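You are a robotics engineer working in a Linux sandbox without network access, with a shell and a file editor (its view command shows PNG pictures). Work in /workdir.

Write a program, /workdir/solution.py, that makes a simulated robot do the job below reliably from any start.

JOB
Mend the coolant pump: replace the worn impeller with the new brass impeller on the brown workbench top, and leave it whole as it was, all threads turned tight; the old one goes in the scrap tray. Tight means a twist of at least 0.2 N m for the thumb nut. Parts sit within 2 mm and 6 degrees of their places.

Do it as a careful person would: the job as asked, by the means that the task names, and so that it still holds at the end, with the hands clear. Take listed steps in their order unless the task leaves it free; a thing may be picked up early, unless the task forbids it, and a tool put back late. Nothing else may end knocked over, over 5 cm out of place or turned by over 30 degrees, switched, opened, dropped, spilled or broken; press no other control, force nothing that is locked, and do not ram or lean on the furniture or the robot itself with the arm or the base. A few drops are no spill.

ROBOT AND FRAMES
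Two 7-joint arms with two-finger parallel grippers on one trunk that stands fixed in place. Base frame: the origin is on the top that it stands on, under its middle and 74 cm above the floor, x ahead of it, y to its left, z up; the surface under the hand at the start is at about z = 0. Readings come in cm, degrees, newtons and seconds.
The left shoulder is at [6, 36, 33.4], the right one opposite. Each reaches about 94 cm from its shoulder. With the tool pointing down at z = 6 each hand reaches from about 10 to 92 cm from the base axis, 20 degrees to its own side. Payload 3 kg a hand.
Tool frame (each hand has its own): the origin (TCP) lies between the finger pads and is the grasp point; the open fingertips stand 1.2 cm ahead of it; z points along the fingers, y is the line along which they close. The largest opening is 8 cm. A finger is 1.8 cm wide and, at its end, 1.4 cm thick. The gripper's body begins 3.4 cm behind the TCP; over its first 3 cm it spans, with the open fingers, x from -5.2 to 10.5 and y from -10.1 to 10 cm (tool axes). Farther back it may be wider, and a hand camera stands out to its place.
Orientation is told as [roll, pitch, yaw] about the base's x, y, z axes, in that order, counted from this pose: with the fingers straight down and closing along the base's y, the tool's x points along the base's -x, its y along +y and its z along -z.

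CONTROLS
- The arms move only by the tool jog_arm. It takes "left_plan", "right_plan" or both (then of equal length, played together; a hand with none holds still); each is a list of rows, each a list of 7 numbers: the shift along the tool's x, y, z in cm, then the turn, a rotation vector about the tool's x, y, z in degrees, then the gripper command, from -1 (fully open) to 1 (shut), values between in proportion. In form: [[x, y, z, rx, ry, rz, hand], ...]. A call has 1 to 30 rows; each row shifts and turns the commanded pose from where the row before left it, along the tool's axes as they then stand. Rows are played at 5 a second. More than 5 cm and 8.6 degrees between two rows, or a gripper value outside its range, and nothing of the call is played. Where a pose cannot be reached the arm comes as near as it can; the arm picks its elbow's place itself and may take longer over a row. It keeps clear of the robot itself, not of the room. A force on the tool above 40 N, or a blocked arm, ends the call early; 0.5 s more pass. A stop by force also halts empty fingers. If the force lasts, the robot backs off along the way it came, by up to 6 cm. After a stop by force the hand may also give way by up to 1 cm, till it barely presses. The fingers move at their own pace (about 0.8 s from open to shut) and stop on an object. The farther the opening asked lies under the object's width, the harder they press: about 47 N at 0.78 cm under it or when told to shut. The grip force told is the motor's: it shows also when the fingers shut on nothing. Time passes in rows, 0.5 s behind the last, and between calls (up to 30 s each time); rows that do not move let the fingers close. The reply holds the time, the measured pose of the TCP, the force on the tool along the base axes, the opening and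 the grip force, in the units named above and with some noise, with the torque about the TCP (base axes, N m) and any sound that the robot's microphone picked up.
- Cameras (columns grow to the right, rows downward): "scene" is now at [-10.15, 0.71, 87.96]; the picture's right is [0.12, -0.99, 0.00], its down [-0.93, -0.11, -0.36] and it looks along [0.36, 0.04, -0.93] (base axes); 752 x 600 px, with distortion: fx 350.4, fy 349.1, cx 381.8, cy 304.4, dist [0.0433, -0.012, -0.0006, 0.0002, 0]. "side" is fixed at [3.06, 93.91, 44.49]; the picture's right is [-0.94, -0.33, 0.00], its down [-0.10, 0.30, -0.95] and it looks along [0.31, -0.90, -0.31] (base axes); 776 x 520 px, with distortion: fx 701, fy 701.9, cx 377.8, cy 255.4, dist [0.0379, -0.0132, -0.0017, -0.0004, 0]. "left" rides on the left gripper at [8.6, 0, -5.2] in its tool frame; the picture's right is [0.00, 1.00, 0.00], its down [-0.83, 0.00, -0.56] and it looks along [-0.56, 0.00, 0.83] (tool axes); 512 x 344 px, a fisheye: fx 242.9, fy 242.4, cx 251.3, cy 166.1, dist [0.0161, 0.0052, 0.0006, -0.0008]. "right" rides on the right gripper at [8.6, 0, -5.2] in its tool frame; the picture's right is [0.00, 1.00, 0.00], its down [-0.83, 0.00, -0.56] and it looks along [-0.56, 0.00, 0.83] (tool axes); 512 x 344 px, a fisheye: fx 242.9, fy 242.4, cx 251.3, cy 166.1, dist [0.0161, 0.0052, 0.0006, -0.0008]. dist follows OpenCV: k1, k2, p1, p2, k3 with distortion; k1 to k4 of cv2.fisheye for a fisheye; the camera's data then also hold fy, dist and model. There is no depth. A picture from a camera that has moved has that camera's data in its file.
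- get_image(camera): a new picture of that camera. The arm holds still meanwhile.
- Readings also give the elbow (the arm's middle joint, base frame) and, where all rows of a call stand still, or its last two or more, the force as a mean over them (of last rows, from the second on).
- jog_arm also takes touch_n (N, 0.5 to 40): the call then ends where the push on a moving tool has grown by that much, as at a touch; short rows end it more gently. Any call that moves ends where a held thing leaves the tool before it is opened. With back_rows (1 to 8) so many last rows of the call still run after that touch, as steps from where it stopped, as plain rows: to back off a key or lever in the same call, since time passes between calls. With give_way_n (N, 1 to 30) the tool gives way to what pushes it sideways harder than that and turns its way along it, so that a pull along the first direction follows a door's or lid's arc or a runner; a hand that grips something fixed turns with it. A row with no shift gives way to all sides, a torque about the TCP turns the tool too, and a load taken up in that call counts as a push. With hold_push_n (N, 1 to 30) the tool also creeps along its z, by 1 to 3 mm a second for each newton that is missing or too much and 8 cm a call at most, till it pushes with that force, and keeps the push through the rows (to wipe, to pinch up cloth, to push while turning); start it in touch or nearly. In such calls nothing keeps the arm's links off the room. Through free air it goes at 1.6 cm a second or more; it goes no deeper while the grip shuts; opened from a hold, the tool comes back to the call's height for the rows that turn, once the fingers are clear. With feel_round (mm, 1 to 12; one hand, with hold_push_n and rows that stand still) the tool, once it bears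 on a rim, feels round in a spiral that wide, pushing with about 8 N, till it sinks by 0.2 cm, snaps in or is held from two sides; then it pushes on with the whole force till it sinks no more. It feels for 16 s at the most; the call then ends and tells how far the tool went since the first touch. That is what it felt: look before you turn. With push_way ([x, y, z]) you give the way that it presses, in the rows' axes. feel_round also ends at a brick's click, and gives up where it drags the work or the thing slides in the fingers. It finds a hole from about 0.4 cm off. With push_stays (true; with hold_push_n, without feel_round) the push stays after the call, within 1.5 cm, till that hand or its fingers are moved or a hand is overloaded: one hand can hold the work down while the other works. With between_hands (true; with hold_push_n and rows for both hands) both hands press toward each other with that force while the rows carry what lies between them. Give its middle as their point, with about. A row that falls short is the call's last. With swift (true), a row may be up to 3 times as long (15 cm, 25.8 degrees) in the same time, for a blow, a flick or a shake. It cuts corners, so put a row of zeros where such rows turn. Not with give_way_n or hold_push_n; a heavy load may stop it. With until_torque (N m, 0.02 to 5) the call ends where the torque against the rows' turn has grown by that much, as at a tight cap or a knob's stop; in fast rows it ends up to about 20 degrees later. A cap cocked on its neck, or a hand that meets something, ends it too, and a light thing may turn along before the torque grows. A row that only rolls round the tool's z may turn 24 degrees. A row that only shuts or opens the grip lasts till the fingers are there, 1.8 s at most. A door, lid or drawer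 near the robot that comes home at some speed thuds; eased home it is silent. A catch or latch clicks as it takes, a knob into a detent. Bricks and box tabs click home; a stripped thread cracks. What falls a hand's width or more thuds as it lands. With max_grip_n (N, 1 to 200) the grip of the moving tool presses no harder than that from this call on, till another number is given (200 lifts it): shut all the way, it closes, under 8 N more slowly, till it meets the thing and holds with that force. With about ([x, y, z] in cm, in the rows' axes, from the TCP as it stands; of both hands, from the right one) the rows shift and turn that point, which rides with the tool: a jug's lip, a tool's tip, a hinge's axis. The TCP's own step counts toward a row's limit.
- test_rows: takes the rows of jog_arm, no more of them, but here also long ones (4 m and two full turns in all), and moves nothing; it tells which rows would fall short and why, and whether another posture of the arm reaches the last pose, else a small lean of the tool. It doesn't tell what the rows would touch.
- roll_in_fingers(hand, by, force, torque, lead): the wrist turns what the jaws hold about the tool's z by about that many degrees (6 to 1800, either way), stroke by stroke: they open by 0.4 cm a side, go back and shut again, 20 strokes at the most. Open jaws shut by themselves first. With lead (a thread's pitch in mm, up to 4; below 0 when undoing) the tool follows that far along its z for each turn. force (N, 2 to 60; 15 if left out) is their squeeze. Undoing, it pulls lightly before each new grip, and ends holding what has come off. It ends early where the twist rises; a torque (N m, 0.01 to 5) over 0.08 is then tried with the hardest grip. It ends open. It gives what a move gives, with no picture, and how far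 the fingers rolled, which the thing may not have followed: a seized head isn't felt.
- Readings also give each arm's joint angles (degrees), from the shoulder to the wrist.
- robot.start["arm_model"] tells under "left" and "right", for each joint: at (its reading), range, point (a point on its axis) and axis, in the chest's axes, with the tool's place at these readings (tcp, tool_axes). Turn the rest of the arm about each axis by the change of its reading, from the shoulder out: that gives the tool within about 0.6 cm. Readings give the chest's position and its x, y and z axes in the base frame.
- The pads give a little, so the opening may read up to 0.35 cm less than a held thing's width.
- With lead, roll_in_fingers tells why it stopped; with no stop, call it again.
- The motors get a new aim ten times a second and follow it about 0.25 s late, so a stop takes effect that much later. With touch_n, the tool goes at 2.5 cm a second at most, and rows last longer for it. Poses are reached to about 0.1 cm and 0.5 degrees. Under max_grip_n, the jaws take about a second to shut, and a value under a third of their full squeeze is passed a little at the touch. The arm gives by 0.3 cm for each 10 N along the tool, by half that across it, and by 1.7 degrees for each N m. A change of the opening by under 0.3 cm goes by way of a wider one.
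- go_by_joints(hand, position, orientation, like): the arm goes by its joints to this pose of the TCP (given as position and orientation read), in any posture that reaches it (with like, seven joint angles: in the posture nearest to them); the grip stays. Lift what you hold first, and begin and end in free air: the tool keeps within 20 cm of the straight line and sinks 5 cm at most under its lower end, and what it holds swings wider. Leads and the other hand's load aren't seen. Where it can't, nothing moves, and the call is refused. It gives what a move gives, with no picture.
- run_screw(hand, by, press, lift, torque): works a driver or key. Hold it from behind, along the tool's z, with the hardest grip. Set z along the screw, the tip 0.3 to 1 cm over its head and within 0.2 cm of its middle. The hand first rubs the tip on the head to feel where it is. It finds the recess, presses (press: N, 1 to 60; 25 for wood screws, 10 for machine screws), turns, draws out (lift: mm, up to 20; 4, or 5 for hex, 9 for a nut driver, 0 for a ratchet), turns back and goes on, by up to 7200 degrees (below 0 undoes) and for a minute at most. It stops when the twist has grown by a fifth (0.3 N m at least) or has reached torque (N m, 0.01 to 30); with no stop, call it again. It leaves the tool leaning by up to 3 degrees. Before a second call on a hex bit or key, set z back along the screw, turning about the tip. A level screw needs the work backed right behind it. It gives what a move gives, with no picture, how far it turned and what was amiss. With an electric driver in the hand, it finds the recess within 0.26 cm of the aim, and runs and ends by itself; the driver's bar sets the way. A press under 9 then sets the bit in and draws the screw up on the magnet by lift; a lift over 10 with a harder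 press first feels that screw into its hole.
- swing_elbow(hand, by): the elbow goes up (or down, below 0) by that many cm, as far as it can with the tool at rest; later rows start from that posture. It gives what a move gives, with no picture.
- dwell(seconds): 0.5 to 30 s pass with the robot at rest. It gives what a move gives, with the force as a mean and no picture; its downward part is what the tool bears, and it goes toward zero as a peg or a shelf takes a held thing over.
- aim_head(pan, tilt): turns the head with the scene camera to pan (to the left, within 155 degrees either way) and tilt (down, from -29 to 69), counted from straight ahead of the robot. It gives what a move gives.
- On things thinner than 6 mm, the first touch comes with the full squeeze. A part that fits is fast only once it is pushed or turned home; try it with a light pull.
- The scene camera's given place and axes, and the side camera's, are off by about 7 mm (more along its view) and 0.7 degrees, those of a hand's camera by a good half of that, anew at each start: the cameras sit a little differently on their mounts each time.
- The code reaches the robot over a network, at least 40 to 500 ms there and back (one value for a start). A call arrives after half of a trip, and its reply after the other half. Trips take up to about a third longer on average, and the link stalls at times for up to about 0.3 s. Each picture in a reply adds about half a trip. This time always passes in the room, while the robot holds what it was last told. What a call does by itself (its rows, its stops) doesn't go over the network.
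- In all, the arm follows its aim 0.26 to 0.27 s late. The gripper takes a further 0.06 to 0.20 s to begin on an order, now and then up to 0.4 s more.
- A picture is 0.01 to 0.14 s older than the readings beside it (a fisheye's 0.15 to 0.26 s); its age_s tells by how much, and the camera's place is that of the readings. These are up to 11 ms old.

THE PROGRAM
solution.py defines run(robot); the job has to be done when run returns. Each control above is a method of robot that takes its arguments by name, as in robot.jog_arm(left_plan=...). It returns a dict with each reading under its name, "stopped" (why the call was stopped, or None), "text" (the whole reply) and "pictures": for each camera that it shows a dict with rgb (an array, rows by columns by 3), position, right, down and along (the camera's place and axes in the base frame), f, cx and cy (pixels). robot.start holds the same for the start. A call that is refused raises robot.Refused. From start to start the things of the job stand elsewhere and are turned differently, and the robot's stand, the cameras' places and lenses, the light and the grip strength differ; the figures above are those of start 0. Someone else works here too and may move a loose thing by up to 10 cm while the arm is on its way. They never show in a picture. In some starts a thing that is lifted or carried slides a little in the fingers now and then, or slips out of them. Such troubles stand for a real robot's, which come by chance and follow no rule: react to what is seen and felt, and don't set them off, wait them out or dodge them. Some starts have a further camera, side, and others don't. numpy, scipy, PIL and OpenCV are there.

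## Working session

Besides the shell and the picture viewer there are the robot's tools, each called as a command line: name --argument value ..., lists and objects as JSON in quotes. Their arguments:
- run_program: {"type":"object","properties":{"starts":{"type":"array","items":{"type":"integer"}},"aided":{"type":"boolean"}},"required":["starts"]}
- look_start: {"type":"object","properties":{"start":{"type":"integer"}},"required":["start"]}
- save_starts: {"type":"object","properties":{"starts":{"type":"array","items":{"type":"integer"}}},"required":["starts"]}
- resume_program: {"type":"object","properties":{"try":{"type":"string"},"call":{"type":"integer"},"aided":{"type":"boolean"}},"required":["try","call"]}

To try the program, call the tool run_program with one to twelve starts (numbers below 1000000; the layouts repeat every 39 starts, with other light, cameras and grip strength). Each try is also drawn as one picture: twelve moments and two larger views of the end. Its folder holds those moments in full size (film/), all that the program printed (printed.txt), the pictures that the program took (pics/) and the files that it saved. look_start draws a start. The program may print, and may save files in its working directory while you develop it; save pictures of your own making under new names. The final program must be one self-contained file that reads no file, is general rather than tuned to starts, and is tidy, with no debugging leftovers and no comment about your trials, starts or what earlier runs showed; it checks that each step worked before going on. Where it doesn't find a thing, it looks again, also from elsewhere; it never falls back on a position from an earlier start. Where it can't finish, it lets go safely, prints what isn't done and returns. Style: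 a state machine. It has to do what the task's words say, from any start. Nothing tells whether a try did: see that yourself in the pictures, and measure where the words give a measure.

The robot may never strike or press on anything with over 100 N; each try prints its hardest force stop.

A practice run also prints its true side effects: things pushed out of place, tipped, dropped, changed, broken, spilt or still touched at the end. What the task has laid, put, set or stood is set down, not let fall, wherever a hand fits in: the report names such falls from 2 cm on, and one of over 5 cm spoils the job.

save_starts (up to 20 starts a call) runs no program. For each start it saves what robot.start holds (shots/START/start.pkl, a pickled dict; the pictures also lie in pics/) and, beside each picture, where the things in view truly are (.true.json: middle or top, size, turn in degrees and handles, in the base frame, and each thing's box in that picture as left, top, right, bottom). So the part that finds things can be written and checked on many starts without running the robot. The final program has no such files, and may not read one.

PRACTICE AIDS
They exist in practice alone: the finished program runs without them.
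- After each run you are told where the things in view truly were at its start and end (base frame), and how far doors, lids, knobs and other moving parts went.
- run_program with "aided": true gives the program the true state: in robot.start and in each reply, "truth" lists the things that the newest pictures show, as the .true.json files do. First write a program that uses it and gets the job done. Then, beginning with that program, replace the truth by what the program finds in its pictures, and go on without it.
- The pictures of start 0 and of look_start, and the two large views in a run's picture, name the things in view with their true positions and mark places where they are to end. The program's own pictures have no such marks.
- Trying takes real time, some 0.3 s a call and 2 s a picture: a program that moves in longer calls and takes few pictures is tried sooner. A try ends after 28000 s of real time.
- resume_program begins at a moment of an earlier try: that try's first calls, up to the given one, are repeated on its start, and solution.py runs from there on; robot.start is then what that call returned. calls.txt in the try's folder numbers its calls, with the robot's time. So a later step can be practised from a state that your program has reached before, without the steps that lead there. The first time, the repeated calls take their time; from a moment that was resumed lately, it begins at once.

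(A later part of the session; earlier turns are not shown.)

```bash
cd /workdir; cat src/b_bench.py src/c_arm.py
```

```text
from a_vision import *
#---


# Room on the bench

HAND = ((0, -6.8, 3.4), (0, -3.4, 3.4), (0, 3.4, 3.4), (0, 6.8, 3.4), (3.3, 0, 2), (-4, 0, 4), (-7.5, 0, 3.6))
TOWER = ((0, 0, 2.9), (-STUD, 0, 1.4), (-3.5, 0, 1.4), (3.5, 0, 1.4), (STUD, 0, 1.4))


def body(kind):
    """Discs (ahead, aside, radius) that cover a part."""
    return [(0, 0, kind.radius)] + [(ahead, 0, 1) for ahead in (-STUD, -3.7, 3.7, STUD) if kind is COVER]


def fingers(kind):
    return [(0, side * (kind.opening / 2 + 0.7), 1.2) for side in (-1, 1)]


def placed(discs, xy, yaw):
    """The middles and radii of discs that go with a hand (or many) at xy."""
    ahead, aside, radii = np.array(discs, float).T
    xy, yaw = np.asarray(xy)[..., None, :], np.asarray(yaw)[..., None]
    return xy + ahead[:, None] * heading(yaw) + aside[:, None] * heading(yaw + 90), radii


class Bench:
    """A map of the bench top. What is not known to be bare or low counts as tall."""

    def __init__(self, view, pump, pump_yaw, loose, other_base):
        self.grid = grid = Grid((30, 0), 60, 0.5)
        plate = in_box(grid.xy - pump, pump_yaw, PLATE)
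        small = np.any([grid.within(xy, 7 if kind is COVER else kind.radius + 1.8) for kind, xy in loose], 0)
        beside = in_box(grid.xy - pump, pump_yaw, (PLATE[0] + 1.5, PLATE[1]), 2.5)
        red = view.share(grid, 'red', 0, 2, 0) > 0.1
        self.blocked = (view.share(grid, 'bench', 0, 1, 0) < 0.55) & ~small | plate
        self.unknown = self.blocked & ~beside & ~red
        self.tall = self.unknown | self.paint(TOWER, pump, pump_yaw) | grid.within(other_base, 11)

    def paint(self, discs, xy, yaw):
        middles, radii = placed(discs, xy, yaw)
        return (length(self.grid.xy[:, :, None] - middles) <= radii).any(-1)

    def gap(self, mask, discs, xy, yaw):
        """The least distance from the discs to the mask."""
        distances = cv2.distanceTransform((~mask).astype(np.uint8), cv2.DIST_L2, 5) * self.grid.cell
        middles, radii = placed(discs, xy, yaw)
        return (self.grid.read(distances, middles) - radii).min(-1)

    def arrange(self, wishes, xy, yaws, fixed):
        """Give each wish (kind, table of allowed places and yaws) a spot, as roomy as can be; None if there is none.

        Fixed are the (kind, xy, yaw) of the parts that lie on the bench already.
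        """
        xy = xy[:, None]
        hand_room = np.minimum(self.gap(self.tall, HAND, xy, yaws), self.gap(self.unknown, [(0, 0, 4)], xy, yaws))
        inward = -length(xy - xy.mean(0))
        for margin in (2.0, 1.5, 1.1, 0.8, 0.5, 0.2):
            for liking in (inward, -xy[..., 0], xy[..., 0], xy[..., 1], -xy[..., 1]):
                spots = self.pack(wishes, xy, yaws, list(fixed), margin, np.where(hand_room >= margin, liking, -np.inf))
                if spots:
                    return spots
        return None

    def pack(self, wishes, xy, yaws, lying, margin, liking):
        spots = []
        solid, swept = self.blocked.copy(), self.blocked.copy()
        for kind, allowed in wishes:
            while lying:
                other, *spot = lying.pop()
                solid |= self.paint(body(other), *spot)
                swept |= self.paint(body(other) + fingers(other), *spot)
            places, turns = np.nonzero(allowed & (liking > -np.inf))
            options = xy[places, 0], yaws[turns]
            roomy = np.minimum(self.gap(swept, body(kind), *options), self.gap(solid, fingers(kind), *options)) >= margin
            if not roomy.any():
                return None
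            best = np.argmax(np.where(roomy, liking[places, turns] - 0.01 * abs(yaws[turns] - yaws.mean()), -np.inf))
            spots.append((options[0][best], options[1][best]))
            lying.append((kind, *spots[-1]))
        return spots
from b_bench import *
#---


# Moving

def tool_axes(pose):
    """The tool's axes for a pose (x, y, z, yaw, lean, roll)."""
    return Rotation.from_euler('xyz', pose[:2:-1], degrees=True).as_matrix() @ np.diag([-1.0, 1.0, -1.0])


def upright(xy, z, yaw, lean=0.0):
    return np.r_[xy, z, yaw, lean, 0.0]


class Arm:
    """One arm. Its moves swing about its base, and are counted from the pose that it reads."""

    def __init__(self, robot, side):
        self.robot, self.side = robot, side
        self.sign = 1 if side == 'right' else -1
        self.base = np.array([6.0, -36.0 * self.sign])
        self.reply = robot.start
        self.mount = np.zeros(6)
        self.squint = np.zeros(2)       # how far ahead and aside of its true place the camera sees a part under the hand
        self.hub = self.pose[:2]        # a place where the hand has room to turn
        self.grip = -1.0
        self.home = upright(self.pose[:2], HIGH, self.pose[3])

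    def reading(self, name):
        return self.reply[f'{self.side}_{name}']

    @property
    def pose(self):
        position = np.array(self.reading('position'))
        roll, lean, yaw = self.reading('orientation')
        wound = self.azimuth(position[:2]) - self.sign * self.reading('joint angles')[6]
        return np.r_[position, wound + wrap(yaw - wound), lean, roll]

    @property
    def level_axes(self):
        return heading(self.pose[3] + np.array([0, 90]))

    def azimuth(self, xy):
        return bearing(xy - self.base)

    def spans(self, xy):
        return (length(xy - self.base) > REACH[0]) & (length(xy - self.base) < REACH[1])

    def winds_to(self, xy, yaw):
        """Whether the wrist has that yaw at that place."""
        return abs(self.sign * (self.azimuth(xy) - yaw) + 45) <= 150

    def easy_yaw(self, xy):
        return self.azimuth(xy) + 30 * self.sign

    def look(self):
        self.jog([self.row()])      # the picture is older than the readings, so the hand comes to rest first
        return View(self.robot.get_image(camera=self.side)['pictures'][self.side], self.mount)

    def row(self, rise=0.0, turn=0.0):
        return [0.0, 0.0, -float(rise), 0.0, 0.0, -float(turn), self.grip]

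    def rows(self, start, goals, pace):
        """Rows from start through the goals, with at most pace cm to a row; fast legs are eased."""
        poses = [start]
        for goal in goals:
            begin, end = (np.r_[length(pose[:2] - self.base), self.azimuth(pose[:2]), pose[2:]] for pose in (poses[-1], goal))
            change = end - begin
            way = length([change[0], np.radians(change[1]) * max(begin[0], end[0]), change[2]])
            if goal is not goals[-1] and way < 0.4 and length(change[3:]) < 1:
                continue
            count = max(1, int(np.ceil(max(way / pace, length(change[3:]) / max(2 * pace, 6)))))
            steps = np.ones(count)
            if 1 < pace < 5 and count > 1:
                steps = np.r_[0.5, steps, 0.5, 0.2]
            for radius, azimuth, *rest in begin + np.outer(np.cumsum(steps) / steps.sum(), change):
                poses.append(np.r_[self.base + radius * heading(azimuth), rest])
        rows = []
        for before, after in zip(poses, poses[1:]):
            back = tool_axes(before).T
            turn = Rotation.from_matrix(back @ tool_axes(after)).as_rotvec(degrees=True)
            rows.append(np.r_[back @ (after[:3] - before[:3]), turn, self.grip].tolist())
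        return rows

    def jog(self, rows, **options):
        """Play rows. True if the touch or the torque that was asked for ended them."""
        for first in range(0, len(rows), 30):
            self.reply = self.robot.jog_arm(**{f'{self.side}_plan': rows[first:first + 30]}, **options)
            reason = self.reply['stopped']
            if reason and 'left the tool' in reason:
                raise Lost(reason)
            if reason and not {'touch_n', 'until_torque'} & set(options):
                raise Trouble(reason)
            if reason:
                return True
        return False

    def move(self, *goals):
        """Go through the goals; where that falls short, come back out."""
        start = self.pose
        self.jog(self.rows(start, goals, 4))
        miss = self.pose - goals[-1]
        if length(miss[:3]) > 1.0 or length(miss[3:]) > 4:
            self.jog(self.rows(self.pose, [goals[0] if len(goals) > 1 else start], 4))
            raise Trouble(f'the {self.side} hand does not get to {goals[-1][:4].round()}')

    def first_short(self, rows):
        """The number of rows that can be played before one falls short."""
        short = self.robot.test_rows(**{f'{self.side}_plan': rows}).get(f'{self.side} hand would fall short')
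        return int(re.search(r'\d+', short).group()) - 1 if short else len(rows)

    def route(self, goal):
        """The way over the things on the bench to above a goal that is in reach, or None. It may turn at the hub."""
        up, over = (np.r_[pose[:2], max(pose[2], CARRY), pose[3:]] for pose in (self.pose, goal))
        for detour in ([], [upright(self.hub, max(up[2], over[2]), pose[3]) for pose in (up, over)]):
            way = [up, *detour, over]
            rows = self.rows(self.pose, way + [goal], 20)[:30]
            if self.first_short(rows) == len(rows):
                return way
        return None

    def reach_first(self, goals):
        """Go to above the first of some goals that is in reach, and return it; None if there is none."""
        for goal in goals:
            way = self.route(goal)
            if way:
                self.move(*way)
                return goal
        return None

    def travel(self, *goals):
        goal = self.reach_first(goals)
        if goal is None:
            raise Trouble(f'the {self.side} hand does not reach {goals[0][:4].round()}')
        return goal

    def obstacle(self, xy):
        """The way from a place to the robot's post or the other arm, whichever is nearer."""
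        return min((-xy, self.base * [1, -1] - xy), key=length)

    def safe_yaw(self, xy):
        """A yaw that keeps the hand's camera away from the rest of the robot."""
        easy, obstacle = self.easy_yaw(xy), self.obstacle(xy)
        return easy if length(obstacle) > 24 else easy + np.clip(wrap(bearing(obstacle) - easy), -120, 120)

    def look_from(self, xy, z, yaw):
        """A view from over a place, or from as near to it as the hand gets."""
        xy = self.base + np.clip(length(xy - self.base), *REACH) * heading(self.azimuth(xy))
        away = -heading(bearing(self.obstacle(xy)))
        self.travel(*(upright(xy + back * away, z, yaw) for back in range(0, 16, 3)))
        return self.look()

    def yaw_range(self, z):
        """The yaws through which the hand can turn at a height under its present place."""
        *xy, height, yaw, _, _ = self.pose
        ends = []
        for step in (-12, 12):
            turns = [self.row(turn=step) for k in range(1, 30) if self.winds_to(np.array(xy), yaw + k * step)]
            free = self.first_short([self.row(rise=z - height)] + turns) - 1
            ends.append(yaw + step * (free if free == len(turns) else free - 0.5))
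        if ends[1] - ends[0] < 40:
            raise Trouble('the hand has no room to turn')
        return ends

    def settle(self, goal):
        """Correct the pose by small steps until it reads right."""
        for _ in range(3):
            miss = goal - self.pose
            if length(miss[:2]) < 0.08 and abs(miss[2]) < 0.15 and length(miss[3:]) < 0.7:
                break
            self.jog(self.rows(self.pose, [self.pose + 0.7 * miss], 1))

    def lower(self, goal, pace):
        """Go down to a goal; True if something is touched on the way."""
        return self.jog(self.rows(self.pose, [goal], pace), touch_n=4)

    def approach(self, goal, clearance):
        """From above a goal, come to rest exactly that far over it."""
        over = goal + [0, 0, clearance, 0, 0, 0]
        if self.pose[2] > over[2] + 0.3 and self.lower(over, 0.5):
            raise Trouble('something is in the way')
        self.settle(over)

    def rise(self, by):
        self.jog(self.rows(self.pose, [self.pose + [0, 0, by, 0, 0, 0]], 0.6))

    def press(self, count, turn=0.0):
        """Push down lightly for some rows, giving way to the sides, and turn if the part lets it."""
        limit = {'until_torque': 0.08} if turn else {}
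        self.jog([self.row(turn=turn / count)] * count, hold_push_n=7, give_way_n=1.5, **limit)

    def turns(self, degrees, step=23.0, rise=0.0):
        """Rows that turn the hand about its axis."""
        count = max(1, int(np.ceil(abs(degrees) / step)))
        return [self.row(rise / count, degrees / count)] * count

    @staticmethod
    def grip_for(width):
        return float(np.clip(1 - width / 4, -1, 1))

    def open(self, width):
        if self.grip != self.grip_for(width):
            self.grip = self.grip_for(width)
            self.jog([self.row()])

    def close(self, width, force=FIRM, before=()):
        """After some rows, shut the fingers on something that wide."""
        self.grip = 1.0
        self.jog([*before, self.row()], max_grip_n=force)
        gap = self.reading('finger_gap')
        if abs(gap - width) > 0.3:
            self.open(max(gap, width) + 1.4)
            raise Trouble(f'the fingers shut to {gap} cm instead of {width} cm')

    def swing_to(self, xy, yaw, z=HIGH):
        """Go to a far place, high over everything."""
        if self.pose[2] < HIGH - 1:
            self.travel(upright(self.hub, HIGH, self.easy_yaw(self.hub)))
        self.move(upright(xy, z, yaw))
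```

```bash
cd /workdir; cat src/d_job.py
```

```text
from c_arm import *
#---


# The job

class Place(Enum):
    PUMP = auto()
    HAND = auto()
    BENCH = auto()
    TRAY = auto()


class State(Enum):
    SURVEY = auto()         # find the pump, and choose the arm that works on it
    MEASURE = auto()        # measure the pump with the hand's camera
    MAP = auto()            # find the new impeller, the tray and free room
    CHOOSE = auto()         # decide on the next step from where the parts are
    UNSCREW = auto()
    INSPECT = auto()        # tell whether an uncovered impeller is the worn one
    LIFT_OFF = auto()
    PARK = auto()
    SCRAP = auto()
    PICK = auto()
    SEARCH = auto()         # look for a part that isn't where it was
    FIT = auto()
    RUN_DOWN = auto()
    TIGHTEN = auto()
    CHANGE_ARMS = auto()    # for a tray that only the other arm reaches
    FINISH = auto()
    GIVE_UP = auto()
    DONE = auto()


@dataclass(eq=False)
class Part:
    kind: Kind
    seat: np.ndarray = None     # the TCP's pose while it is held in its place on the pump
    place: Place = Place.PUMP
    xy: np.ndarray = None       # where it was last seen or put
    yaw: float = 0.0            # the yaw that grips it there as it has to be held
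    spot: tuple = None          # where it is to be parked
    hold: tuple = (0.0, 0.0)    # how far ahead of and above its usual place the TCP holds it
    inspected: bool = False
    regrip: bool = False        # it has to be set down and taken anew before it is fitted
    yaws: list = None           # of a nut: the range in which the hand can turn it
    turns: float = 0.0          # of a nut: how far it stands above tight


class Job:
    def __init__(self, robot):
        self.robot = robot
        self.arm, self.other = Arm(robot, 'left'), Arm(robot, 'right')
        self.pump = self.pump_yaw = self.bench = self.tray = None
        self.stack, self.nuts = [], []
        self.part = self.worn = self.new = None
        self.refused = []
        self.tight = self.far_tray = self.arms_changed = False
        self.troubles = []

    def run(self):
        state = State.SURVEY
        while state is not State.DONE:
            state = self.step(state)

    def step(self, state):
        try:
            return getattr(self, state.name.lower())()
        except (Trouble, self.robot.Refused) as trouble:
            print(f'{state.name.lower()}: {trouble}')
            self.troubles.append((state, self.part))
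            if isinstance(trouble, Lost):
                self.part.place, self.part.xy = Place.BENCH, self.arm.pose[:2]
            if state is State.GIVE_UP:
                return State.DONE
            if self.troubles.count((state, self.part)) > 4 or len(self.troubles) > 25:
                return State.GIVE_UP
            return State.CHOOSE if self.bench else state

    @property
    def parts(self):
        return list(dict.fromkeys(part for part in self.stack + self.nuts + [self.worn, self.new] if part))

    def lying(self):
        """The parts on the bench, but for the one that is being worked on."""
        return [part for part in self.parts if part.place is Place.BENCH and part is not self.part and part.xy is not None]

    def scene(self, pan):
        """A picture of the head's camera; once the pump is measured, its plate corrects the camera's place."""
        self.robot.aim_head(pan=pan, tilt=65)
        view = View(self.robot.get_image(camera='scene')['pictures']['scene'])
        if self.stack:
            grid = Grid(self.pump, 17, 0.25)
            outer, plate, inner = (1.0 * in_box(grid.offsets(13), self.pump_yaw, PLATE, extra) for extra in (1, 0, -1))
            edge = grid.match(view.shows('bench', grid.xy, 0.4), outer - 2 * plate + inner)
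            view.origin[:2] -= grid.best(edge * grid.within(self.pump, 4))[0] - self.pump
        return view

    def tries(self, state):
        return self.troubles.count((state, self.part))

    # Getting to know the bench

    def survey(self):
        tries = self.tries(State.SURVEY)
        for arm in (self.arm, self.other):
            arm.move(arm.home + [0, 0, 3 * tries, 0, 0, 0])
        self.pump = spot_pump(self.scene((0, -30, 30)[tries % 3]), Grid((30, 0), 60, 0.5))
        if self.pump is None:
            raise Trouble('the pump is not to be seen')
        self.other, self.arm = sorted((self.arm, self.other), key=lambda arm: length(self.pump - arm.base))
        self.arm.hub = self.pump - 6 * heading(self.arm.azimuth(self.pump))
        away = wrap(self.other.azimuth(self.pump) + 180)
        self.other.swing_to(self.other.base + 50 * heading(away), away, z=50)
        return State.MEASURE

    def measure(self):
        arm, tries = self.arm, self.tries(State.MEASURE)
        arm.swing_to(arm.hub, arm.easy_yaw(arm.hub))
        views = [arm.look_from(self.pump, 27 + tries, arm.easy_yaw(self.pump) + 25 * arm.sign * tries)]
        found = nut_pair(views[0], self.pump)
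        if found is None:
            raise Trouble('the thumb nuts are not to be seen')
        xy, yaw = found[0], arm.easy_yaw(found[0]) + wrap(found[1] - arm.easy_yaw(found[0]), 180)
        for turn, ahead, aside in ((-50, 0, 5), (0, 2, -6), (70, -2, 5)):
            turn, aside = yaw + arm.sign * turn, arm.sign * aside
            views.append(arm.look_from(xy + ahead * heading(turn) + aside * heading(turn + 90), 17 + tries, turn))
        self.pump, self.pump_yaw, mount, agreement = adjust(views, xy, yaw)
        if agreement < 0.5:
            raise Trouble('the views of the pump do not agree')
        arm.mount = mount
        askew = self.pump_yaw + 35 * arm.sign       # lets the hand's body pass between the studs
        self.stack = [Part(kind, upright(self.pump, foot + kind.grip, self.pump_yaw if kind is COVER else askew))
                      for kind, foot in STACK]
        self.nuts = [Part(NUT, upright(self.pump + side * STUD * heading(self.pump_yaw), NUT_SEAT + NUT.grip, askew))
                     for side in (1, -1)]
        self.new = Part(IMPELLER, place=Place.BENCH)
        return State.MAP

    def overview(self, tries=0):
        """Take the hand out of the head's view, and look at the bench; each try looks from elsewhere."""
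        arm = self.arm
        pan, way = ((0, 1.0), (-20, 0.5), (20, 0.0))[tries % 3]
        xy = arm.hub + way * (arm.home[:2] - arm.hub)
        arm.swing_to(xy, arm.easy_yaw(xy))
        view = self.scene(float(bearing(self.pump)) / 2 + pan)
        arm.swing_to(arm.hub, arm.easy_yaw(arm.hub))
        return view

    def draw_map(self, view):
        loose = [(part.kind, part.xy) for part in self.parts if part.place is Place.BENCH]
        self.bench = Bench(view, self.pump, self.pump_yaw, loose, self.other.base)
        for part in self.parts:
            part.spot = None

    def map(self):
        view = self.overview(self.tries(State.MAP))
        grid = Grid(self.pump, 55, 0.5)
        self.tray = spot_tray(view, grid)
        if self.tray is None:
            raise Trouble('the scrap tray is not to be seen')
        allowed = grid.within(self.pump, 42) & ~in_box(grid.xy - self.pump, self.pump_yaw, PLATE)
        for xy in spot_parts(view, grid, IMPELLER, allowed):
            if self.look_for(self.new, xy, LOOKOUT, 6):
                self.draw_map(view)
                return State.CHOOSE
        raise Trouble('the new impeller is not to be seen')

    def look_for(self, part, near, z, reach, yaw=None):
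        """Look from above near for a part on the bench, and note its place and turn."""
        arm = self.arm
        view = arm.look_from(near, z, arm.safe_yaw(near) if yaw is None else yaw)
        taken = [other.xy for other in self.lying()]
        xy = locate(view, part.kind, near, reach, taken=taken)
        if xy is None or in_box(xy - self.pump, self.pump_yaw, PLATE):
            return False
        if part.kind is COVER:
            xy, yaw = lug_line(view, xy, 0.0)
            part.yaw += wrap(yaw - part.yaw, 180)
        elif part.kind is IMPELLER:
            yaw = bore_yaw(view, xy, 0.0) + self.stack[0].seat[3] - self.pump_yaw
            part.yaw += wrap(yaw - part.yaw, 60)
        part.xy = xy - arm.squint @ arm.level_axes
        return True

    # Deciding

    def choose(self):
        if self.worn is None:
            at_hand = [part for place in (Place.PUMP, Place.HAND) for part in self.stack + self.nuts if part.place is place]
            return self.bring(at_hand[-1], State.PARK)
        if self.worn.place in (Place.PUMP, Place.HAND) or self.worn.place is Place.BENCH and not self.far_tray:
            return self.bring(self.worn, State.PARK if self.far_tray else State.SCRAP)
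        for self.part in self.stack + self.nuts:
            if self.part.place is not Place.PUMP:
                return self.bring(self.part, State.FIT)
            if self.part.turns > 1:
                return State.RUN_DOWN
        self.part = None
        if not self.tight:
            return State.TIGHTEN
        return State.FINISH if self.worn.place is Place.TRAY else State.CHANGE_ARMS

    def bring(self, part, goal):
        """The next state on a part's way to the state that puts it away."""
        self.part = part
        if part.place is Place.BENCH:
            return State.PICK
        if part.place is Place.HAND:
            return State.PARK if part.regrip else goal
        if part.kind is IMPELLER and not part.inspected:
            return State.INSPECT
        return State.UNSCREW if part.kind is NUT else State.LIFT_OFF

    # Taking apart

    def grasp(self, part, goal):
        """Shut the fingers round a part, with the TCP at goal."""
        arm, kind = self.arm, part.kind
        arm.travel(goal)
        arm.open(kind.opening)
        arm.approach(goal, kind.height - kind.grip + 1.6)
        if arm.lower(goal, 0.3) and arm.pose[2] > goal[2] + 0.25:
            raise Trouble(f'the fingers do not get round the {kind.name}')
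        arm.close(kind.width)
        miss = arm.pose - goal
        part.place, part.hold = Place.HAND, (miss[:2] @ heading(goal[3]), miss[2])

    def come_to(self, nut):
        """Bring the open fingers round a nut on its stud."""
        arm, xy = self.arm, nut.seat[:2]
        yaws = [np.clip(arm.pose[3], *nut.yaws)] if nut.yaws else arm.safe_yaw(xy) + np.array([0, -30, 30, -60, 60])
        goal = arm.travel(*(upright(xy, nut.seat[2] + PITCH * nut.turns, yaw) for yaw in yaws))
        nut.yaws = nut.yaws or arm.yaw_range(goal[2])
        arm.open(NUT_PLAY)
        arm.approach(goal, 1.5)
        if arm.lower(goal, 0.3):
            raise Trouble('the fingers do not get round the thumb nut')

    def stroke(self, nut, degrees, force, step=23.0, torque=None):
        """Take a new hold of a nut and turn it, below 0 to do it up. Whether it withstood the torque, and the turn."""
        arm = self.arm
        back = nut.yaws[0 if degrees > 0 else 1] - arm.pose[3]
        rise = nut.seat[2] + PITCH * nut.turns - arm.pose[2]
        arm.grip = arm.grip_for(NUT_PLAY)
        arm.close(NUT.width, force, before=[arm.row()] + arm.turns(back, rise=rise))
        start = arm.pose[3]
        degrees = np.clip(degrees, nut.yaws[0] - start, nut.yaws[1] - start)
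        stopped = arm.jog(arm.turns(degrees, step, PITCH * degrees / 360), **({'until_torque': torque} if torque else {}))
        nut.turns = max(0.0, nut.turns + (arm.pose[3] - start) / 360)
        return stopped, abs(arm.pose[3] - start)

    def unscrew(self):
        arm, nut = self.arm, self.part
        self.come_to(nut)
        while nut.turns < 10:
            self.stroke(nut, 360, 25)
            if nut.turns > 5.8:
                arm.jog([arm.row(rise=0.35)] + [arm.row()] * 3)
                if arm.reading('mean force')[2] > -3.5:
                    nut.place, nut.turns = Place.HAND, 0.0
                    arm.jog([arm.row()], max_grip_n=FIRM)
                    arm.rise(1.2)
                    return State.CHOOSE
                arm.jog([arm.row(rise=-0.35)])
        nut.turns = 5.0
        raise Trouble('the thumb nut does not come off')

    def inspect(self):
        part, arm = self.part, self.arm
        view = arm.look_from(self.pump + 4 * heading(part.seat[3]), CARRY, part.seat[3])
        foot = part.seat[2] - IMPELLER.grip
        disc = self.pump + np.linspace(1.1, 2.2, 12)[:, None, None] * heading(np.arange(0, 360, 5))
        part.inspected = True
        if view.shows('brass', disc, foot + 0.5).mean() < 0.45:
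            part.kind, self.worn = WORN, part
            self.new.seat, self.new.inspected = part.seat, True
            self.stack[self.stack.index(part)] = self.new
        elif part is self.stack[0]:
            part.inspected = False
            raise Trouble('neither impeller looks worn')
        return State.CHOOSE

    def lift_off(self):
        self.grasp(self.part, self.part.seat)
        self.arm.rise(max(2.0, (STUD_TOP if self.part.kind is COVER else SHAFT_TOP) + 2.2 - self.part.seat[2]))
        return State.CHOOSE

    def plan_spots(self):
        """Find a spot for the held part that leaves room for all that may follow."""
        arm = self.arm
        waiting = [part for part in self.stack + self.nuts if part.place is Place.PUMP and self.worn is None]
        parts = sorted(set(waiting + [self.part]), key=lambda part: (-part.kind.height, self.parts.index(part)))
        xy = Grid(self.pump.round(), 36, 1.0).xy.reshape(-1, 2)
        xy = xy[arm.spans(xy) & (xy[:, 0] > 9) & (length(xy - self.pump) < 30)]
        yaws = self.pump_yaw + np.arange(-180, 181, 15)
        allowed = arm.winds_to(xy[:, None], yaws)
        for place, yaw in self.refused:
            allowed &= (length(xy - place) > 3)[:, None] | (abs(wrap(yaws - yaw)) > 40)
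        shared = allowed & self.other.spans(xy)[:, None]
        lowest = self.worn or self.stack[0]
        fixed = [(part.kind, part.xy, self.grip_yaws(part)[0]) for part in self.lying()]
        for parts in (parts, [self.part]):
            wishes = [(part.kind, shared if part is lowest else allowed) for part in parts]
            spots = self.bench.arrange(wishes, xy, yaws, fixed)
            if spots:
                for part, spot in zip(parts, spots):
                    part.spot = spot
                return
        raise Trouble('there is no room on the bench')

    def set_down(self, goal):
        """Set the held part down with the TCP at about goal, and let go."""
        arm, part = self.arm, self.part
        if arm.lower(goal + [0, 0, 1.0, 0, 0, 0], 0.5):
            raise Trouble('something is in the way')
        if not arm.lower(goal - [0, 0, 0.8, 0, 0, 0], 0.2):
            raise Trouble(f'nothing bears the {part.kind.name}')
        part.xy, part.yaw = arm.pose[:2], arm.pose[3]
        arm.open(part.kind.opening)
        part.place, part.regrip = Place.BENCH, False

    def park(self):
        arm, part = self.arm, self.part
        if self.troubles[-1:] == [(State.PARK, part)]:
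            self.draw_map(self.overview())
        for _ in range(12):
            if part.spot is None:
                self.plan_spots()
            goal = arm.reach_first([upright(part.spot[0], part.kind.grip, part.spot[1])])
            if goal is not None:
                break
            self.refused.append(part.spot)
            part.spot = None
        else:
            raise Trouble('no free spot is in reach')
        self.set_down(goal)
        put = part.xy
        if self.look_for(part, put, CARRY, 1.5, part.yaw) and length(part.xy - put) < 0.5:
            arm.squint += 0.5 * arm.level_axes @ (part.xy - put)
        return State.CHOOSE

    def tray_pose(self, middle):
        """A pose in reach that stands the worn impeller in the tray, leaning the hand if need be; or None."""
        arm = self.arm
        distance, azimuth = length(middle - arm.base), arm.azimuth(middle)
        xy = middle + np.clip(np.clip(distance, REACH[0] + 2, REACH[1] - 3) - distance, -1.5, 1.5) * heading(azimuth)
        lean = max(0.0, (length(xy - arm.base) - REACH[1] + 1) / 0.36)
        easy = arm.easy_yaw(xy)
        yaws = [azimuth + 180 * arm.sign] if lean else [arm.safe_yaw(xy), easy, easy + 120 * arm.sign, easy - 60 * arm.sign]
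        for yaw in yaws if lean <= 25 else []:
            goal = upright(xy, TRAY_FLOOR + WORN.grip + 1.9 * np.sin(np.radians(lean)), yaw, lean)
            if arm.route(goal):
                return goal
        return None

    def scrap(self):
        arm = self.arm
        if self.tries(State.SCRAP):
            self.tray = spot_tray(self.overview(self.tries(State.SCRAP) - 1), Grid(self.pump, 55, 0.5))
            if self.tray is None:
                raise Trouble('the scrap tray is not to be seen')
        goal = self.tray_pose(self.tray)
        if goal is not None:
            over = arm.base + min(length(self.tray - arm.base) - 3, 72) * heading(arm.azimuth(self.tray))
            found = tray_outline(arm.look_from(over, 24, goal[3]), self.tray)
            if found is None:
                raise Trouble('the scrap tray is not where it was')
            self.tray = found[0]
            goal = self.tray_pose(self.tray)
        if goal is None:
            if self.arms_changed:
                raise Trouble('neither arm reaches the scrap tray')
            self.far_tray = True
            return State.CHOOSE
        arm.travel(goal)
        self.set_down(goal)
        arm.travel(goal)
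        if locate(arm.look(), WORN, self.tray, 4.0, TRAY_FLOOR) is None:
            print('worn one not seen in the tray')
        self.worn.place = Place.TRAY
        return State.CHOOSE

    # Putting together

    def grip_yaws(self, part):
        """The yaws at which a part on the bench can be gripped, the best first."""
        arm, kind = self.arm, part.kind
        yaws = part.yaw + (30 if kind is WORN else kind.period) * np.arange(-12, 13)
        yaws = yaws[arm.winds_to(part.xy, yaws)]
        solid = self.bench.blocked.copy()
        for other in self.lying():
            if other is not part:
                solid |= self.bench.paint(body(other.kind), other.xy, other.yaw)
        room = np.minimum(self.bench.gap(self.bench.tall, HAND, part.xy, yaws),
                          self.bench.gap(solid, fingers(kind), part.xy, yaws))
        return yaws[np.argsort(0.001 * abs(yaws - part.yaw) - np.minimum(room, 0.7))]

    def pick(self):
        arm, part = self.arm, self.part
        yaw = next((yaw for yaw in self.grip_yaws(part)[:8] if arm.route(upright(part.xy, part.kind.grip, yaw))), None)
        if yaw is None:
            raise Trouble(f'the {part.kind.name} is out of reach')
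        expected = part.xy
        if not self.look_for(part, expected, CARRY, 3, yaw):
            return State.SEARCH
        if length(part.xy - expected) > 1.5:
            return State.PICK
        yaw += wrap(part.yaw - yaw, 30 if part.kind is WORN else part.kind.period)
        self.grasp(part, upright(part.xy, part.kind.grip, yaw))
        return State.CHOOSE

    def search(self):
        part = self.part
        for turn in (0, 60 * self.arm.sign):
            if self.look_for(part, part.xy, LOOKOUT, 14, self.arm.safe_yaw(part.xy) - turn):
                return State.PICK
        view = self.overview(self.tries(State.SEARCH))
        grid = Grid(self.pump, 55, 0.5)
        allowed = grid.within(self.pump, 45) & ~in_box(grid.xy - self.pump, self.pump_yaw, PLATE)
        for other in self.lying():
            allowed &= ~grid.within(other.xy, other.kind.radius + 1)
        if any(self.look_for(part, xy, LOOKOUT, 6) for xy in spot_parts(view, grid, part.kind, allowed)):
            self.draw_map(view)
            return State.PICK
        raise Trouble(f'the {part.kind.name} is not to be seen')

    def fit(self):
        arm, part, kind = self.arm, self.part, self.part.kind
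        seat = part.seat.copy()
        if kind is NUT:
            seat[2:4] = THREAD_TOP + NUT.grip, np.clip(arm.pose[3], *part.yaws)
        seat[:3] += at_height(part.hold[0] * heading(seat[3]), part.hold[1])
        entry = {NUT: STUD_TOP, COVER: STUD_TOP, IMPELLER: SHAFT_TOP}.get(kind, seat[2] - kind.grip + 1.8)
        arm.travel(seat)
        part.regrip = True
        arm.approach(seat, entry + kind.grip + 0.6 - seat[2])
        arm.lower(seat - [0, 0, 0.2, 0, 0, 0], 0.25)
        for turn in (0, 9, -18):
            if turn and arm.pose[2] > seat[2] + 0.2:
                arm.press(12, turn if kind is not COVER else turn / 6)
            if not turn or arm.pose[2] > seat[2] + 0.2:
                arm.press(int(4 + 4 * (arm.pose[2] - seat[2])))
        if abs(arm.pose[2] - seat[2]) > 0.2:
            height = arm.pose[2] - seat[2]
            arm.rise(2.0)
            raise Trouble(f'the {kind.name} stays {height:.1f} cm above its seat')
        if kind is IMPELLER:
            self.centre_on_shaft()
        arm.open(kind.opening - 0.4)
        part.place, part.regrip = Place.PUMP, False
        part.turns = (THREAD_TOP - NUT_SEAT) / PITCH if kind is NUT else 0.0
        return State.CHOOSE

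    def centre_on_shaft(self):
        """Turn the held impeller to the middle of the play that it has on the shaft."""
        arm, ends = self.arm, []
        for turn in (15, -24):
            arm.jog(arm.turns(turn, 1.5), until_torque=0.07)
            ends.append(arm.pose[3])
        arm.jog(arm.turns(np.mean(ends) - arm.pose[3], 2))

    def run_down(self):
        """Screw a nut on until it is within a turn of the cover, so that the cover is drawn down evenly."""
        nut = self.part
        if length(self.arm.pose[:3] - nut.seat[:3]) > 1:
            self.come_to(nut)
        while nut.turns > 1:
            self.stroke(nut, -360 * (nut.turns - 0.9), 10)
        self.arm.open(NUT_PLAY)
        return State.CHOOSE

    def turn_until(self, nut, torque, step, most):
        """Do a nut up until it withstands a torque; how far it turned."""
        self.come_to(nut)
        total = 0.0
        while total < most:
            stopped, turned = self.stroke(nut, -30 * step, FIRM, step, torque)
            total += turned
            if stopped:
                self.arm.open(NUT_PLAY)
                return total
        self.arm.open(NUT_PLAY)
        raise Trouble('the thumb nut does not get tight')

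    def tighten(self):
        arm = self.arm
        for torque, step, most in ((0.08, 5, 1100), (TIGHTEN, 2, 400)):
            for nut in self.nuts:
                self.turn_until(nut, torque, step, most)
        for nut in self.nuts:
            if self.turn_until(nut, PROOF, 2, 200) > 14:
                raise Trouble('a thumb nut still turned')
            arm.rise(1.8)
            arm.open(1.0)
            arm.lower(upright(nut.seat[:2], NUT_SEAT + NUT.height + 0.7, arm.pose[3]), 0.12)
            height = arm.pose[2] - 1.2 - NUT.height - NUT_SEAT
            arm.rise(1.0)
            if abs(height) > 0.2:
                raise Trouble(f'a thumb nut stands {height:.1f} cm too high')
        self.tight = True
        return State.CHOOSE

    def change_arms(self):
        self.arm.swing_to(self.arm.home[:2], self.arm.home[3])
        self.arm, self.other = self.other, self.arm
        self.arms_changed, self.far_tray = True, False
        self.arm.hub = self.worn.xy
        self.worn.yaw = self.arm.easy_yaw(self.worn.xy)
        self.draw_map(self.overview())
        return State.CHOOSE

    # Ending

    def finish(self):
        self.arm.swing_to(self.arm.hub, self.arm.easy_yaw(self.arm.hub))
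        print('The pump is mended, and the worn impeller lies in the scrap tray.')
        return State.DONE

    def give_up(self):
        arm = self.arm
        undone = [f'the {part.kind.name} is not on the pump' for part in self.stack + self.nuts if part.place is not Place.PUMP]
        if self.worn is None or self.worn.place is not Place.TRAY:
            undone.append('the worn impeller is not in the scrap tray')
        if not self.tight:
            undone.append('the thumb nuts are not done up')
        print('Not done:', '; '.join(undone))
        if self.part and self.part.place is Place.HAND:
            with suppress(Trouble, self.robot.Refused):
                self.park()
            if self.part.place is Place.HAND:
                arm.lower(np.r_[arm.pose[:2], 1.0, arm.pose[3:]], 0.5)
        arm.open(arm.reading('finger_gap') + 1)
        arm.rise(max(0.0, LOOKOUT - arm.pose[2]))
        return State.DONE


def run(robot):
    Job(robot).run()
```

```bash
cd /workdir; cat src/z_dev.py dev/build.py dev/ed.py dev/vm.py; python dev/layouts.py; nproc; free -g
```

```text
from d_job import *
#---


# ---- development hook
import pickle, os, time, copy
RESUME = None
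np.set_printoptions(precision=2, suppress=True, linewidth=200)
LOG = open('log.txt', 'w', buffering=1)
def log(*a): print(*a, file=LOG)
_print = print
def print(*a, **k):
    if 'file' in k: return _print(*a, **k)
    _print(*a); _print('PRINT', *a, file=LOG)

class Spy:
    def __init__(s, robot): s.__dict__.update(r=robot, n=0, truth=[], t=0, start=robot.start, Refused=robot.Refused, pics=0)
    def __getattr__(s, name):
        def call(**kw):
            out = getattr(s.r, name)(**kw); s.n += 1
            s.t = out.get('t', s.t)
            if out.get('truth') and name == 'get_image': s.truth = out['truth']
            side = 'left' if 'left_plan' in kw else 'right' if 'right_plan' in kw else kw.get('hand')
            if name == 'get_image':
                p = dict(out['pictures'][kw['camera']]); p['rgb'] = cv2.imencode('.png', p['rgb'])[1]
                pickle.dump(dict(pic=p, truth=out.get('truth'), mount=JOB.arm.mount if kw['camera'] != 'scene' else np.zeros(6), state=STATE, part=JOB.part and JOB.part.kind.name), open(f'v{s.n:04d}.pkl', 'wb'))
                log(f'  {s.n} image {kw["camera"]}')
            elif name == 'test_rows': log(f'  {s.n} test {len(kw[side+"_plan"])}', str(out.get(f'{side} hand would fall short'))[:150])
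            elif side:
                g = lambda k: out.get(f'{side}_{k}')
                extra = [l for l in out['text'].split('\n') if l and not l.startswith(('left_', 'right_', 'left joints', 'right joints', 'chest', 'head', 't:', 'stopped'))]
                log(f'  {s.n} t{s.t} {name[:4]}{len(kw.get(side+"_plan", []))}', ' '.join(f'{k[:5]}={v}' for k, v in kw.items() if k in ('touch_n', 'until_torque', 'hold_push_n', 'max_grip_n', 'feel_round')),
                    g('position'), g('orientation'), 'F', g('mean force') or g('ft_force'), 'Tz', g('wrist_torque')[2], 'gap', g('finger_gap'), g('finger_force'), 'el', [round(v) for v in g('elbow')], 'STOP ' + out['stopped'][:40] if out['stopped'] else '', ' '.join(extra)[:160])
            return out
        return call

NAMES = {'thumb nut': 'thumb nut', 'cover': 'suction cover', 'chamber': 'stage chamber', 'impeller': 'brass impeller', 'worn impeller': 'worn impeller'}
def true_of(kind, xy):
    L = [t for t in SPY.truth or [] if t['name'] == NAMES[kind.name]]
    return min(L, key=lambda t: length(np.array(t['centre'][:2]) - xy)) if L else None

_look_for = Job.look_for
def look_for(s, part, near, z, *a, **k):
    ok = _look_for(s, part, near, z, *a, **k); t = true_of(part.kind, part.xy if ok else near)
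    if t: log('SEEN', SPY.n, part.kind.name, z, ok, 'err', part.xy - t['centre'][:2] if ok else None, 'yaw', round(wrap(part.yaw - t['yaw'] - (s.stack[0].seat[3] - s.pump_yaw if part.kind is IMPELLER else 0), part.kind.period), 1), 'true', t['centre'], t['tilt'])
    else: log('SEEN', SPY.n, part.kind.name, z, ok, part.xy)
    return ok
Job.look_for = look_for
_adjust = adjust
def adjust(sightings, xy, yaw):
    out = _adjust(sightings, xy, yaw); t = true_of(COVER, xy)
    log('ADJUST', len(sightings), out[0], round(out[1], 2), out[2][:3], np.degrees(out[2][3:]), round(out[3], 2), t and t['centre']); return out

def run(robot):
    global JOB, SPY, STATE
    SPY = Spy(robot); state = State.SURVEY
    if RESUME and robot.start['t'] > 0:
        d = pickle.load(open(RESUME, 'rb')); JOB = thaw(d); state = State[d['state']]; SPY.n = d['n']
    else: JOB = Job(SPY)
    while state is not State.DONE:
        STATE = state.name
        if state is State.CHOOSE or state is State.MAP: pickle.dump(freeze(JOB, state), open(f's{SPY.n:04d}.pkl', 'wb'))
        if state is not State.CHOOSE: log('==', state.name, JOB.part and JOB.part.kind.name, 'call', SPY.n, 't', SPY.t, 'cpu', round(time.process_time()))
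        state = JOB.step(state)

import io
class P(pickle.Pickler):
    def persistent_id(s, o):
        if o is SPY: return 'spy'
        if isinstance(o, Kind): return ('kind', o.name)
        if isinstance(o, Enum): return ('enum', type(o).__name__, o.name)
        if isinstance(o, type) and o.__name__ in ('Job', 'Arm', 'Part', 'Bench', 'Grid', 'View'): return ('class', o.__name__)
    def reducer_override(s, o):
        if type(o).__name__ in ('Job', 'Arm', 'Part', 'Bench', 'Grid', 'View'):
            d = dict(o.__dict__)
            if 'reply' in d: d['reply'] = {k: v for k, v in d['reply'].items() if k != 'pictures'}
            import copyreg; return copyreg._reconstructor, (type(o), object, None), d
        return NotImplemented
class U(pickle.Unpickler):
    def persistent_load(s, i):
        if i == 'spy': return SPY
        if i[0] == 'kind': return {k.name: k for k in (NUT, COVER, CHAMBER, IMPELLER, WORN)}[i[1]]
        if i[0] == 'enum': return globals()[i[1]][i[2]]
        return globals()[i[1]]
import zlib
def freeze(job, state):
    b = io.BytesIO(); P(b).dump(job); return dict(job=zlib.compress(b.getvalue(), 1), state=state.name, n=SPY.n)
def thaw(d):
    job = U(io.BytesIO(zlib.decompress(d['job']))).load()
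    for k, v in Job(SPY).__dict__.items(): job.__dict__.setdefault(k, v)
    for a in (job.arm, job.other):
        for k, v in Arm(SPY, a.side).__dict__.items(): a.__dict__.setdefault(k, v)
        a.reply = SPY.start
    return job


MODE = None
def truth_now(kind):
    arm = JOB.arm; arm.look(); t = true_of(kind, arm.pose[:2])
    if t:
        d = np.array(t['centre']) - arm.pose[:3]
        log('HELD', SPY.n, 'rel', arm.level_axes @ d[:2], round(d[2], 2), 'yaw', round(wrap(t['yaw'] - arm.pose[3]), 1), 'tilt', t['tilt'], t['centre'])
    else: log('HELD', SPY.n, 'unseen')

def juggle(s):
    arm, part = s.arm, s.part
    goal = upright(part.xy, part.kind.grip, arm.pose[3])
    for k in range(7):
        s.cycles = k
        side = goal + np.r_[8 * heading(bearing(arm.base + [25, 0] - goal[:2])), 0, 0, 0, 0]
        arm.move(goal + [0, 0, 11.3, 0, 0, 0], side + [0, 0, 11.3, 0, 0, 0])
        truth_now(part.kind)
        arm.move(goal + [0, 0, 11.3, 0, 0, 0], goal + [0, 0, 1.5, 0, 0, 0])
        arm.lower(goal - [0, 0, 0.8, 0, 0, 0], 0.3)
        arm.open(part.kind.opening); arm.close(part.kind.width)

if MODE == 'juggle':
    _choose = Job.choose
    def choose(s):
        if s.worn is None: s.worn, s.tight, s.juggled = s.new, True, False
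        if s.new.place is Place.HAND and not s.juggled:
            s.juggled = True; log('== JUGGLE'); juggle(s)
        return _choose(s)
    Job.choose = choose
import sys,glob
args=sys.argv[1:]; dev=bool(args) and args[0]=='dev'
out=''
for f in sorted(glob.glob('/workdir/src/*.py')):
    if 'z_dev' in f and not dev: continue
    out+=open(f).read().split('#---\n',1)[-1]
for a in args[1:]:
    if '/' in a: out=out.replace('RESUME = None',f'RESUME = "/workdir/runs/{a}.pkl"')
    else: out=out.replace('MODE = None',f'MODE = "{a}"')
compile(out,'solution.py','exec'); open('/workdir/solution.py','w').write(out); print(len(out.split('\n')),'lines')
J='/workdir/src/d_job.py'; A='/workdir/src/c_arm.py'; V='/workdir/src/a_vision.py'; B='/workdir/src/b_bench.py'; Z='/workdir/src/z_dev.py'
def sub(f,a,b,n=1):
    s=open(f).read(); assert s.count(a)>=1,(f,a); s=s.replace(a,b) if n==0 else s.replace(a,b,n); open(f,'w').write(s)
def between(f,a,b,new):
    s=open(f).read(); i=s.index(a); j=s.index(b,i); open(f,'w').write(s[:i]+new+s[j:])
import sys,pickle,cv2,numpy as np
sys.path.insert(0,'/workdir/dev'); sys.path.insert(0,'/workdir/src')
from mont import mont
def vload(f):
    d=pickle.load(open(f,'rb')); d['pic']=dict(d['pic']); d['pic']['rgb']=cv2.imdecode(d['pic']['rgb'],1); return d
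if __name__=='__main__':
    out,cols,sc=sys.argv[1],int(sys.argv[2]),float(sys.argv[3]); fs=sys.argv[4:]; crop=None
    if ',' in fs[0]: crop=[int(v) for v in fs[0].split(',')]; fs=fs[1:]
    ims=[]
    for f in fs:
        d=vload(f); i=d['pic']['rgb'][:,:,::-1].copy()
        if crop: i=i[crop[1]:crop[3],crop[0]:crop[2]]
        i=cv2.resize(i,None,fx=sc,fy=sc,interpolation=cv2.INTER_CUBIC)
        cv2.putText(i,'/'.join(f.split('/')[-2:])[:-4]+' '+d['state'],(4,14),0,0.45,(0,255,0),1); ims.append(i)
    cv2.imwrite(out,mont(ims,cols))
 0 P[22.5 20. ] y-90 ch2 leaf nut 22.9 ctr 23.1 imp [30.7 31.3] L25 R72 P14 post44 leaf14
 1 P[ 30.1 -19.4] y-45 ch2 leaf nut 15.4 ctr 16.7 tray [ 53.9 -39.7] L90 R48 leaf23 imp [ 12.8 -15.1] L52 R22 P18 post20 leaf22
 2 P[ 22.5 -10. ] y-90 ch2 leaf nut 25.5 ctr 25.9 tray [ 33.4 -30.1] L72 R28 leaf14 imp [15.5  7.5] L30 R45 P19 post17 leaf34
 3 P[ 30.  -19.5] y-45 ch2 leaf nut 22.9 ctr 23.3 tray [ 47.9 -41.4] L88 R42 leaf28 imp [14.3 -8.3] L45 R29 P19 post17 leaf25
 4 P[ 30.  -19.5] y-45 ch2 leaf nut 17.3 ctr 18.2 tray [ 52.3 -41.8] L91 R47 leaf26 imp [21.7 -8. ] L47 R32 P14 post23 leaf14
 5 P[ 27.5 -15. ] y-90 ch2 leaf nut 21.5 ctr 22.0 tray [ 31.7 -35.8] L76 R26 leaf16 imp [26.5 -0.6] L42 R41 P14 post27 leaf25
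 6 P[ 27.5 -15. ] y-90 ch2 leaf nut 14.2 ctr 15.5 tray [ 35.  -39.5] L81 R29 leaf15 imp [24.5  1.9] L39 R42 P17 post25 leaf22
 7 P[ 22.5 -10. ] y-90 ch2 leaf nut 24.6 ctr 25.7 tray [ 26.9 -37.5] L76 R21 leaf28 imp [  9.7 -12.1] L48 R24 P13 post16 leaf39
 8 P[ 30.1 -19.4] y-45 ch2 leaf nut 15.7 ctr 16.6 tray [ 43.7 -40.2] L85 R38 leaf26 imp [ 16.1 -14.2] L51 R24 P15 post21 leaf20
 9 P[ 30.  -19.5] y-45 ch2 leaf nut 13.3 ctr 14.2 tray [ 41.1 -35.6] L80 R35 leaf21 imp [ 9.4 -8.1] L44 R28 P24 post12 leaf17
10 P[ 30.1 -19.4] y-45 ch2 leaf nut 17.2 ctr 18.7 tray [ 43.1 -37.7] L83 R37 leaf29 imp [10.6 -5.3] L42 R31 P24 post12 leaf16
11 P[ 27.5 -15. ] y-90 ch2 leaf nut 16.3 ctr 17.3 tray [ 26.8 -38.7] L78 R21 leaf15 imp [36.1  3.4] L44 R50 P20 post36 leaf12
12 P[ 27.5 -20. ] y-90 ch2 leaf nut 21.8 ctr 22.8 tray [ 45.8 -47.4] L92 R41 leaf16 imp [15.6 -0.6] L38 R37 P23 post16 leaf30
13 P[ 22.5 -20. ] y-90 ch2 leaf nut 20.3 ctr 21.6 tray [ 24.6 -38.9] L77 R19 leaf17 imp [9.9 0.1] L36 R36 P24 post10 leaf39
14 P[ 27.5 -15. ] y-90 ch2 leaf nut 13.9 ctr 15.0 tray [ 29.8 -38.6] L78 R24 leaf21 imp [27.2  5.2] L37 R46 P20 post28 leaf20
15 P[ 30.  -19.5] y-45 ch2 leaf nut 11.6 ctr 13.0 tray [ 57.4 -35.1] L88 R51 leaf16 imp [19.3 -8.9] L47 R30 P15 post21 leaf9
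16 P[ 30.  -19.5] y-45 ch2 leaf nut 19.2 ctr 21.0 tray [ 52.2 -39.7] L89 R46 leaf30 imp [ 15.6 -13.2] L50 R25 P16 post20 leaf21
17 P[ 27.5 -15. ] y-90 ch2 leaf nut 24.9 ctr 24.9 tray [ 36.8 -37.3] L80 R31 leaf17 imp [13.3 -1.9] L39 R35 P19 post13 leaf39
18 P[ 27.5 -20. ] y-90 ch2 leaf nut 23.7 ctr 24.1 tray [ 33.4 -45.3] L86 R29 leaf19 imp [33.1 -5.5] L50 R41 P16 post34 leaf20
19 P[ 27.5 -20. ] y-90 ch2 leaf nut 22.2 ctr 22.5 tray [ 36.6 -39.6] L82 R31 leaf17 imp [ 12.6 -12.4] L49 R25 P17 post18 leaf37
20 P[ 27.5 -15. ] y-90 ch2 leaf nut 24.0 ctr 24.3 tray [ 36.4 -34.8] L77 R30 leaf17 imp [24.1  2.1] L38 R42 P17 post24 leaf27
21 P[ 27.5 -25. ] y-90 ch2 leaf nut 20.5 ctr 21.9 tray [ 28.3 -49.3] L88 R26 leaf27 imp [37.9 -0.8] L49 R48 P26 post38 leaf12
22 P[ 27.5 -15. ] y-90 ch2 leaf nut 21.5 ctr 21.6 tray [ 35.5 -34.4] L76 R30 leaf14 imp [26.5  9.5] L34 R50 P25 post28 leaf23
23 P[ 27.5 -20. ] y-90 ch2 leaf nut 21.8 ctr 21.8 tray [ 28.1 -43.7] L83 R23 leaf22 imp [29.   2.2] L41 R45 P22 post29 leaf20
24 P[ 30.  -19.5] y-45 ch2 leaf nut 20.7 ctr 22.2 tray [ 48.3 -40.7] L88 R43 leaf32 imp [ 11.  -20.3] L57 R16 P19 post23 leaf32
25 P[ 27.5 -15. ] y-90 ch2 leaf nut 22.1 ctr 22.7 tray [ 27.1 -34.2] L73 R21 leaf25 imp [25.5 -0.8] L42 R40 P14 post26 leaf23
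26 P[ 27.5 -15. ] y-90 ch2 leaf nut 23.5 ctr 24.6 tray [ 31.2 -41.3] L81 R26 leaf19 imp [14.8  4.4] L33 R41 P23 post15 leaf41
27 P[ 30.  -19.5] y-45 ch2 leaf nut 13.9 ctr 14.8 tray [ 54.5 -39.8] L90 R49 leaf21 imp [16.2 -6.1] L43 R32 P19 post17 leaf11
28 P[ 27.5 -15. ] y-90 ch2 leaf nut 20.1 ctr 21.4 imp [16.7 -4.7] L42 R33 P15 post17 leaf35
29 P[ 22.5 -25. ] y-90 ch2 leaf nut 22.8 ctr 22.9 tray [ 33.2 -56.2] L96 R34 leaf19 imp [16.  -8.8] L46 R29 P17 post18 leaf30
30 P[ 30.  -19.5] y-45 ch2 leaf nut 18.3 ctr 19.7 tray [ 59.5 -30.1] L85 R54 leaf16 imp [18.   1.4] L37 R39 P24 post18 leaf8
31 P[ 27.5 -15. ] y-90 ch2 leaf nut 20.1 ctr 20.3 tray [ 32.5 -45.1] L85 R28 leaf20 imp [36.4  3.6] L44 R50 P21 post37 leaf10
32 P[ 27.5 -20. ] y-90 ch2 leaf nut 17.3 ctr 18.5 tray [ 34.4 -45.4] L86 R30 leaf12 imp [26.1  2.4] L39 R43 P22 post26 leaf25
33 P[ 30.  -19.5] y-45 ch2 leaf nut 17.1 ctr 17.2 tray [ 42.2 -36.6] L81 R36 leaf21 imp [16.6 -9.2] L46 R29 P17 post19 leaf19
34 P[ 30.1 -19.4] y-45 ch2 leaf nut 24.0 ctr 24.3 tray [ 45.  -41.6] L87 R39 leaf29 imp [21.6 -5.2] L44 R35 P17 post22 leaf21
35 P[ 30.1 -19.4] y-45 ch2 leaf nut 18.2 ctr 19.1 tray [ 45.6 -38.6] L84 R40 leaf18 imp [15.6 -0.5] L38 R37 P24 post16 leaf20
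36 P[ 22.5 -20. ] y-90 ch2 leaf nut 25.8 ctr 26.4 tray [ 34.1 -40.7] L82 R28 leaf18 imp [32.2 -7.2] L51 R39 P16 post33 leaf15
37 P[ 27.5 -25. ] y-90 ch2 leaf nut 18.0 ctr 18.1 tray [ 30.7 -48.5] L88 R28 leaf16 imp [ 19.1 -10.3] L48 R29 P17 post22 leaf26
38 P[ 30.  -19.5] y-45 ch2 leaf nut 12.3 ctr 13.6 tray [ 56.4 -35.2] L87 R50 leaf16 imp [ 18.4 -10.9] L49 R28 P14 post21 leaf12
2
               total        used        free      shared  buff/cache   available
Mem:               3           0           3           0           0           3
Swap:              0           0           0
```

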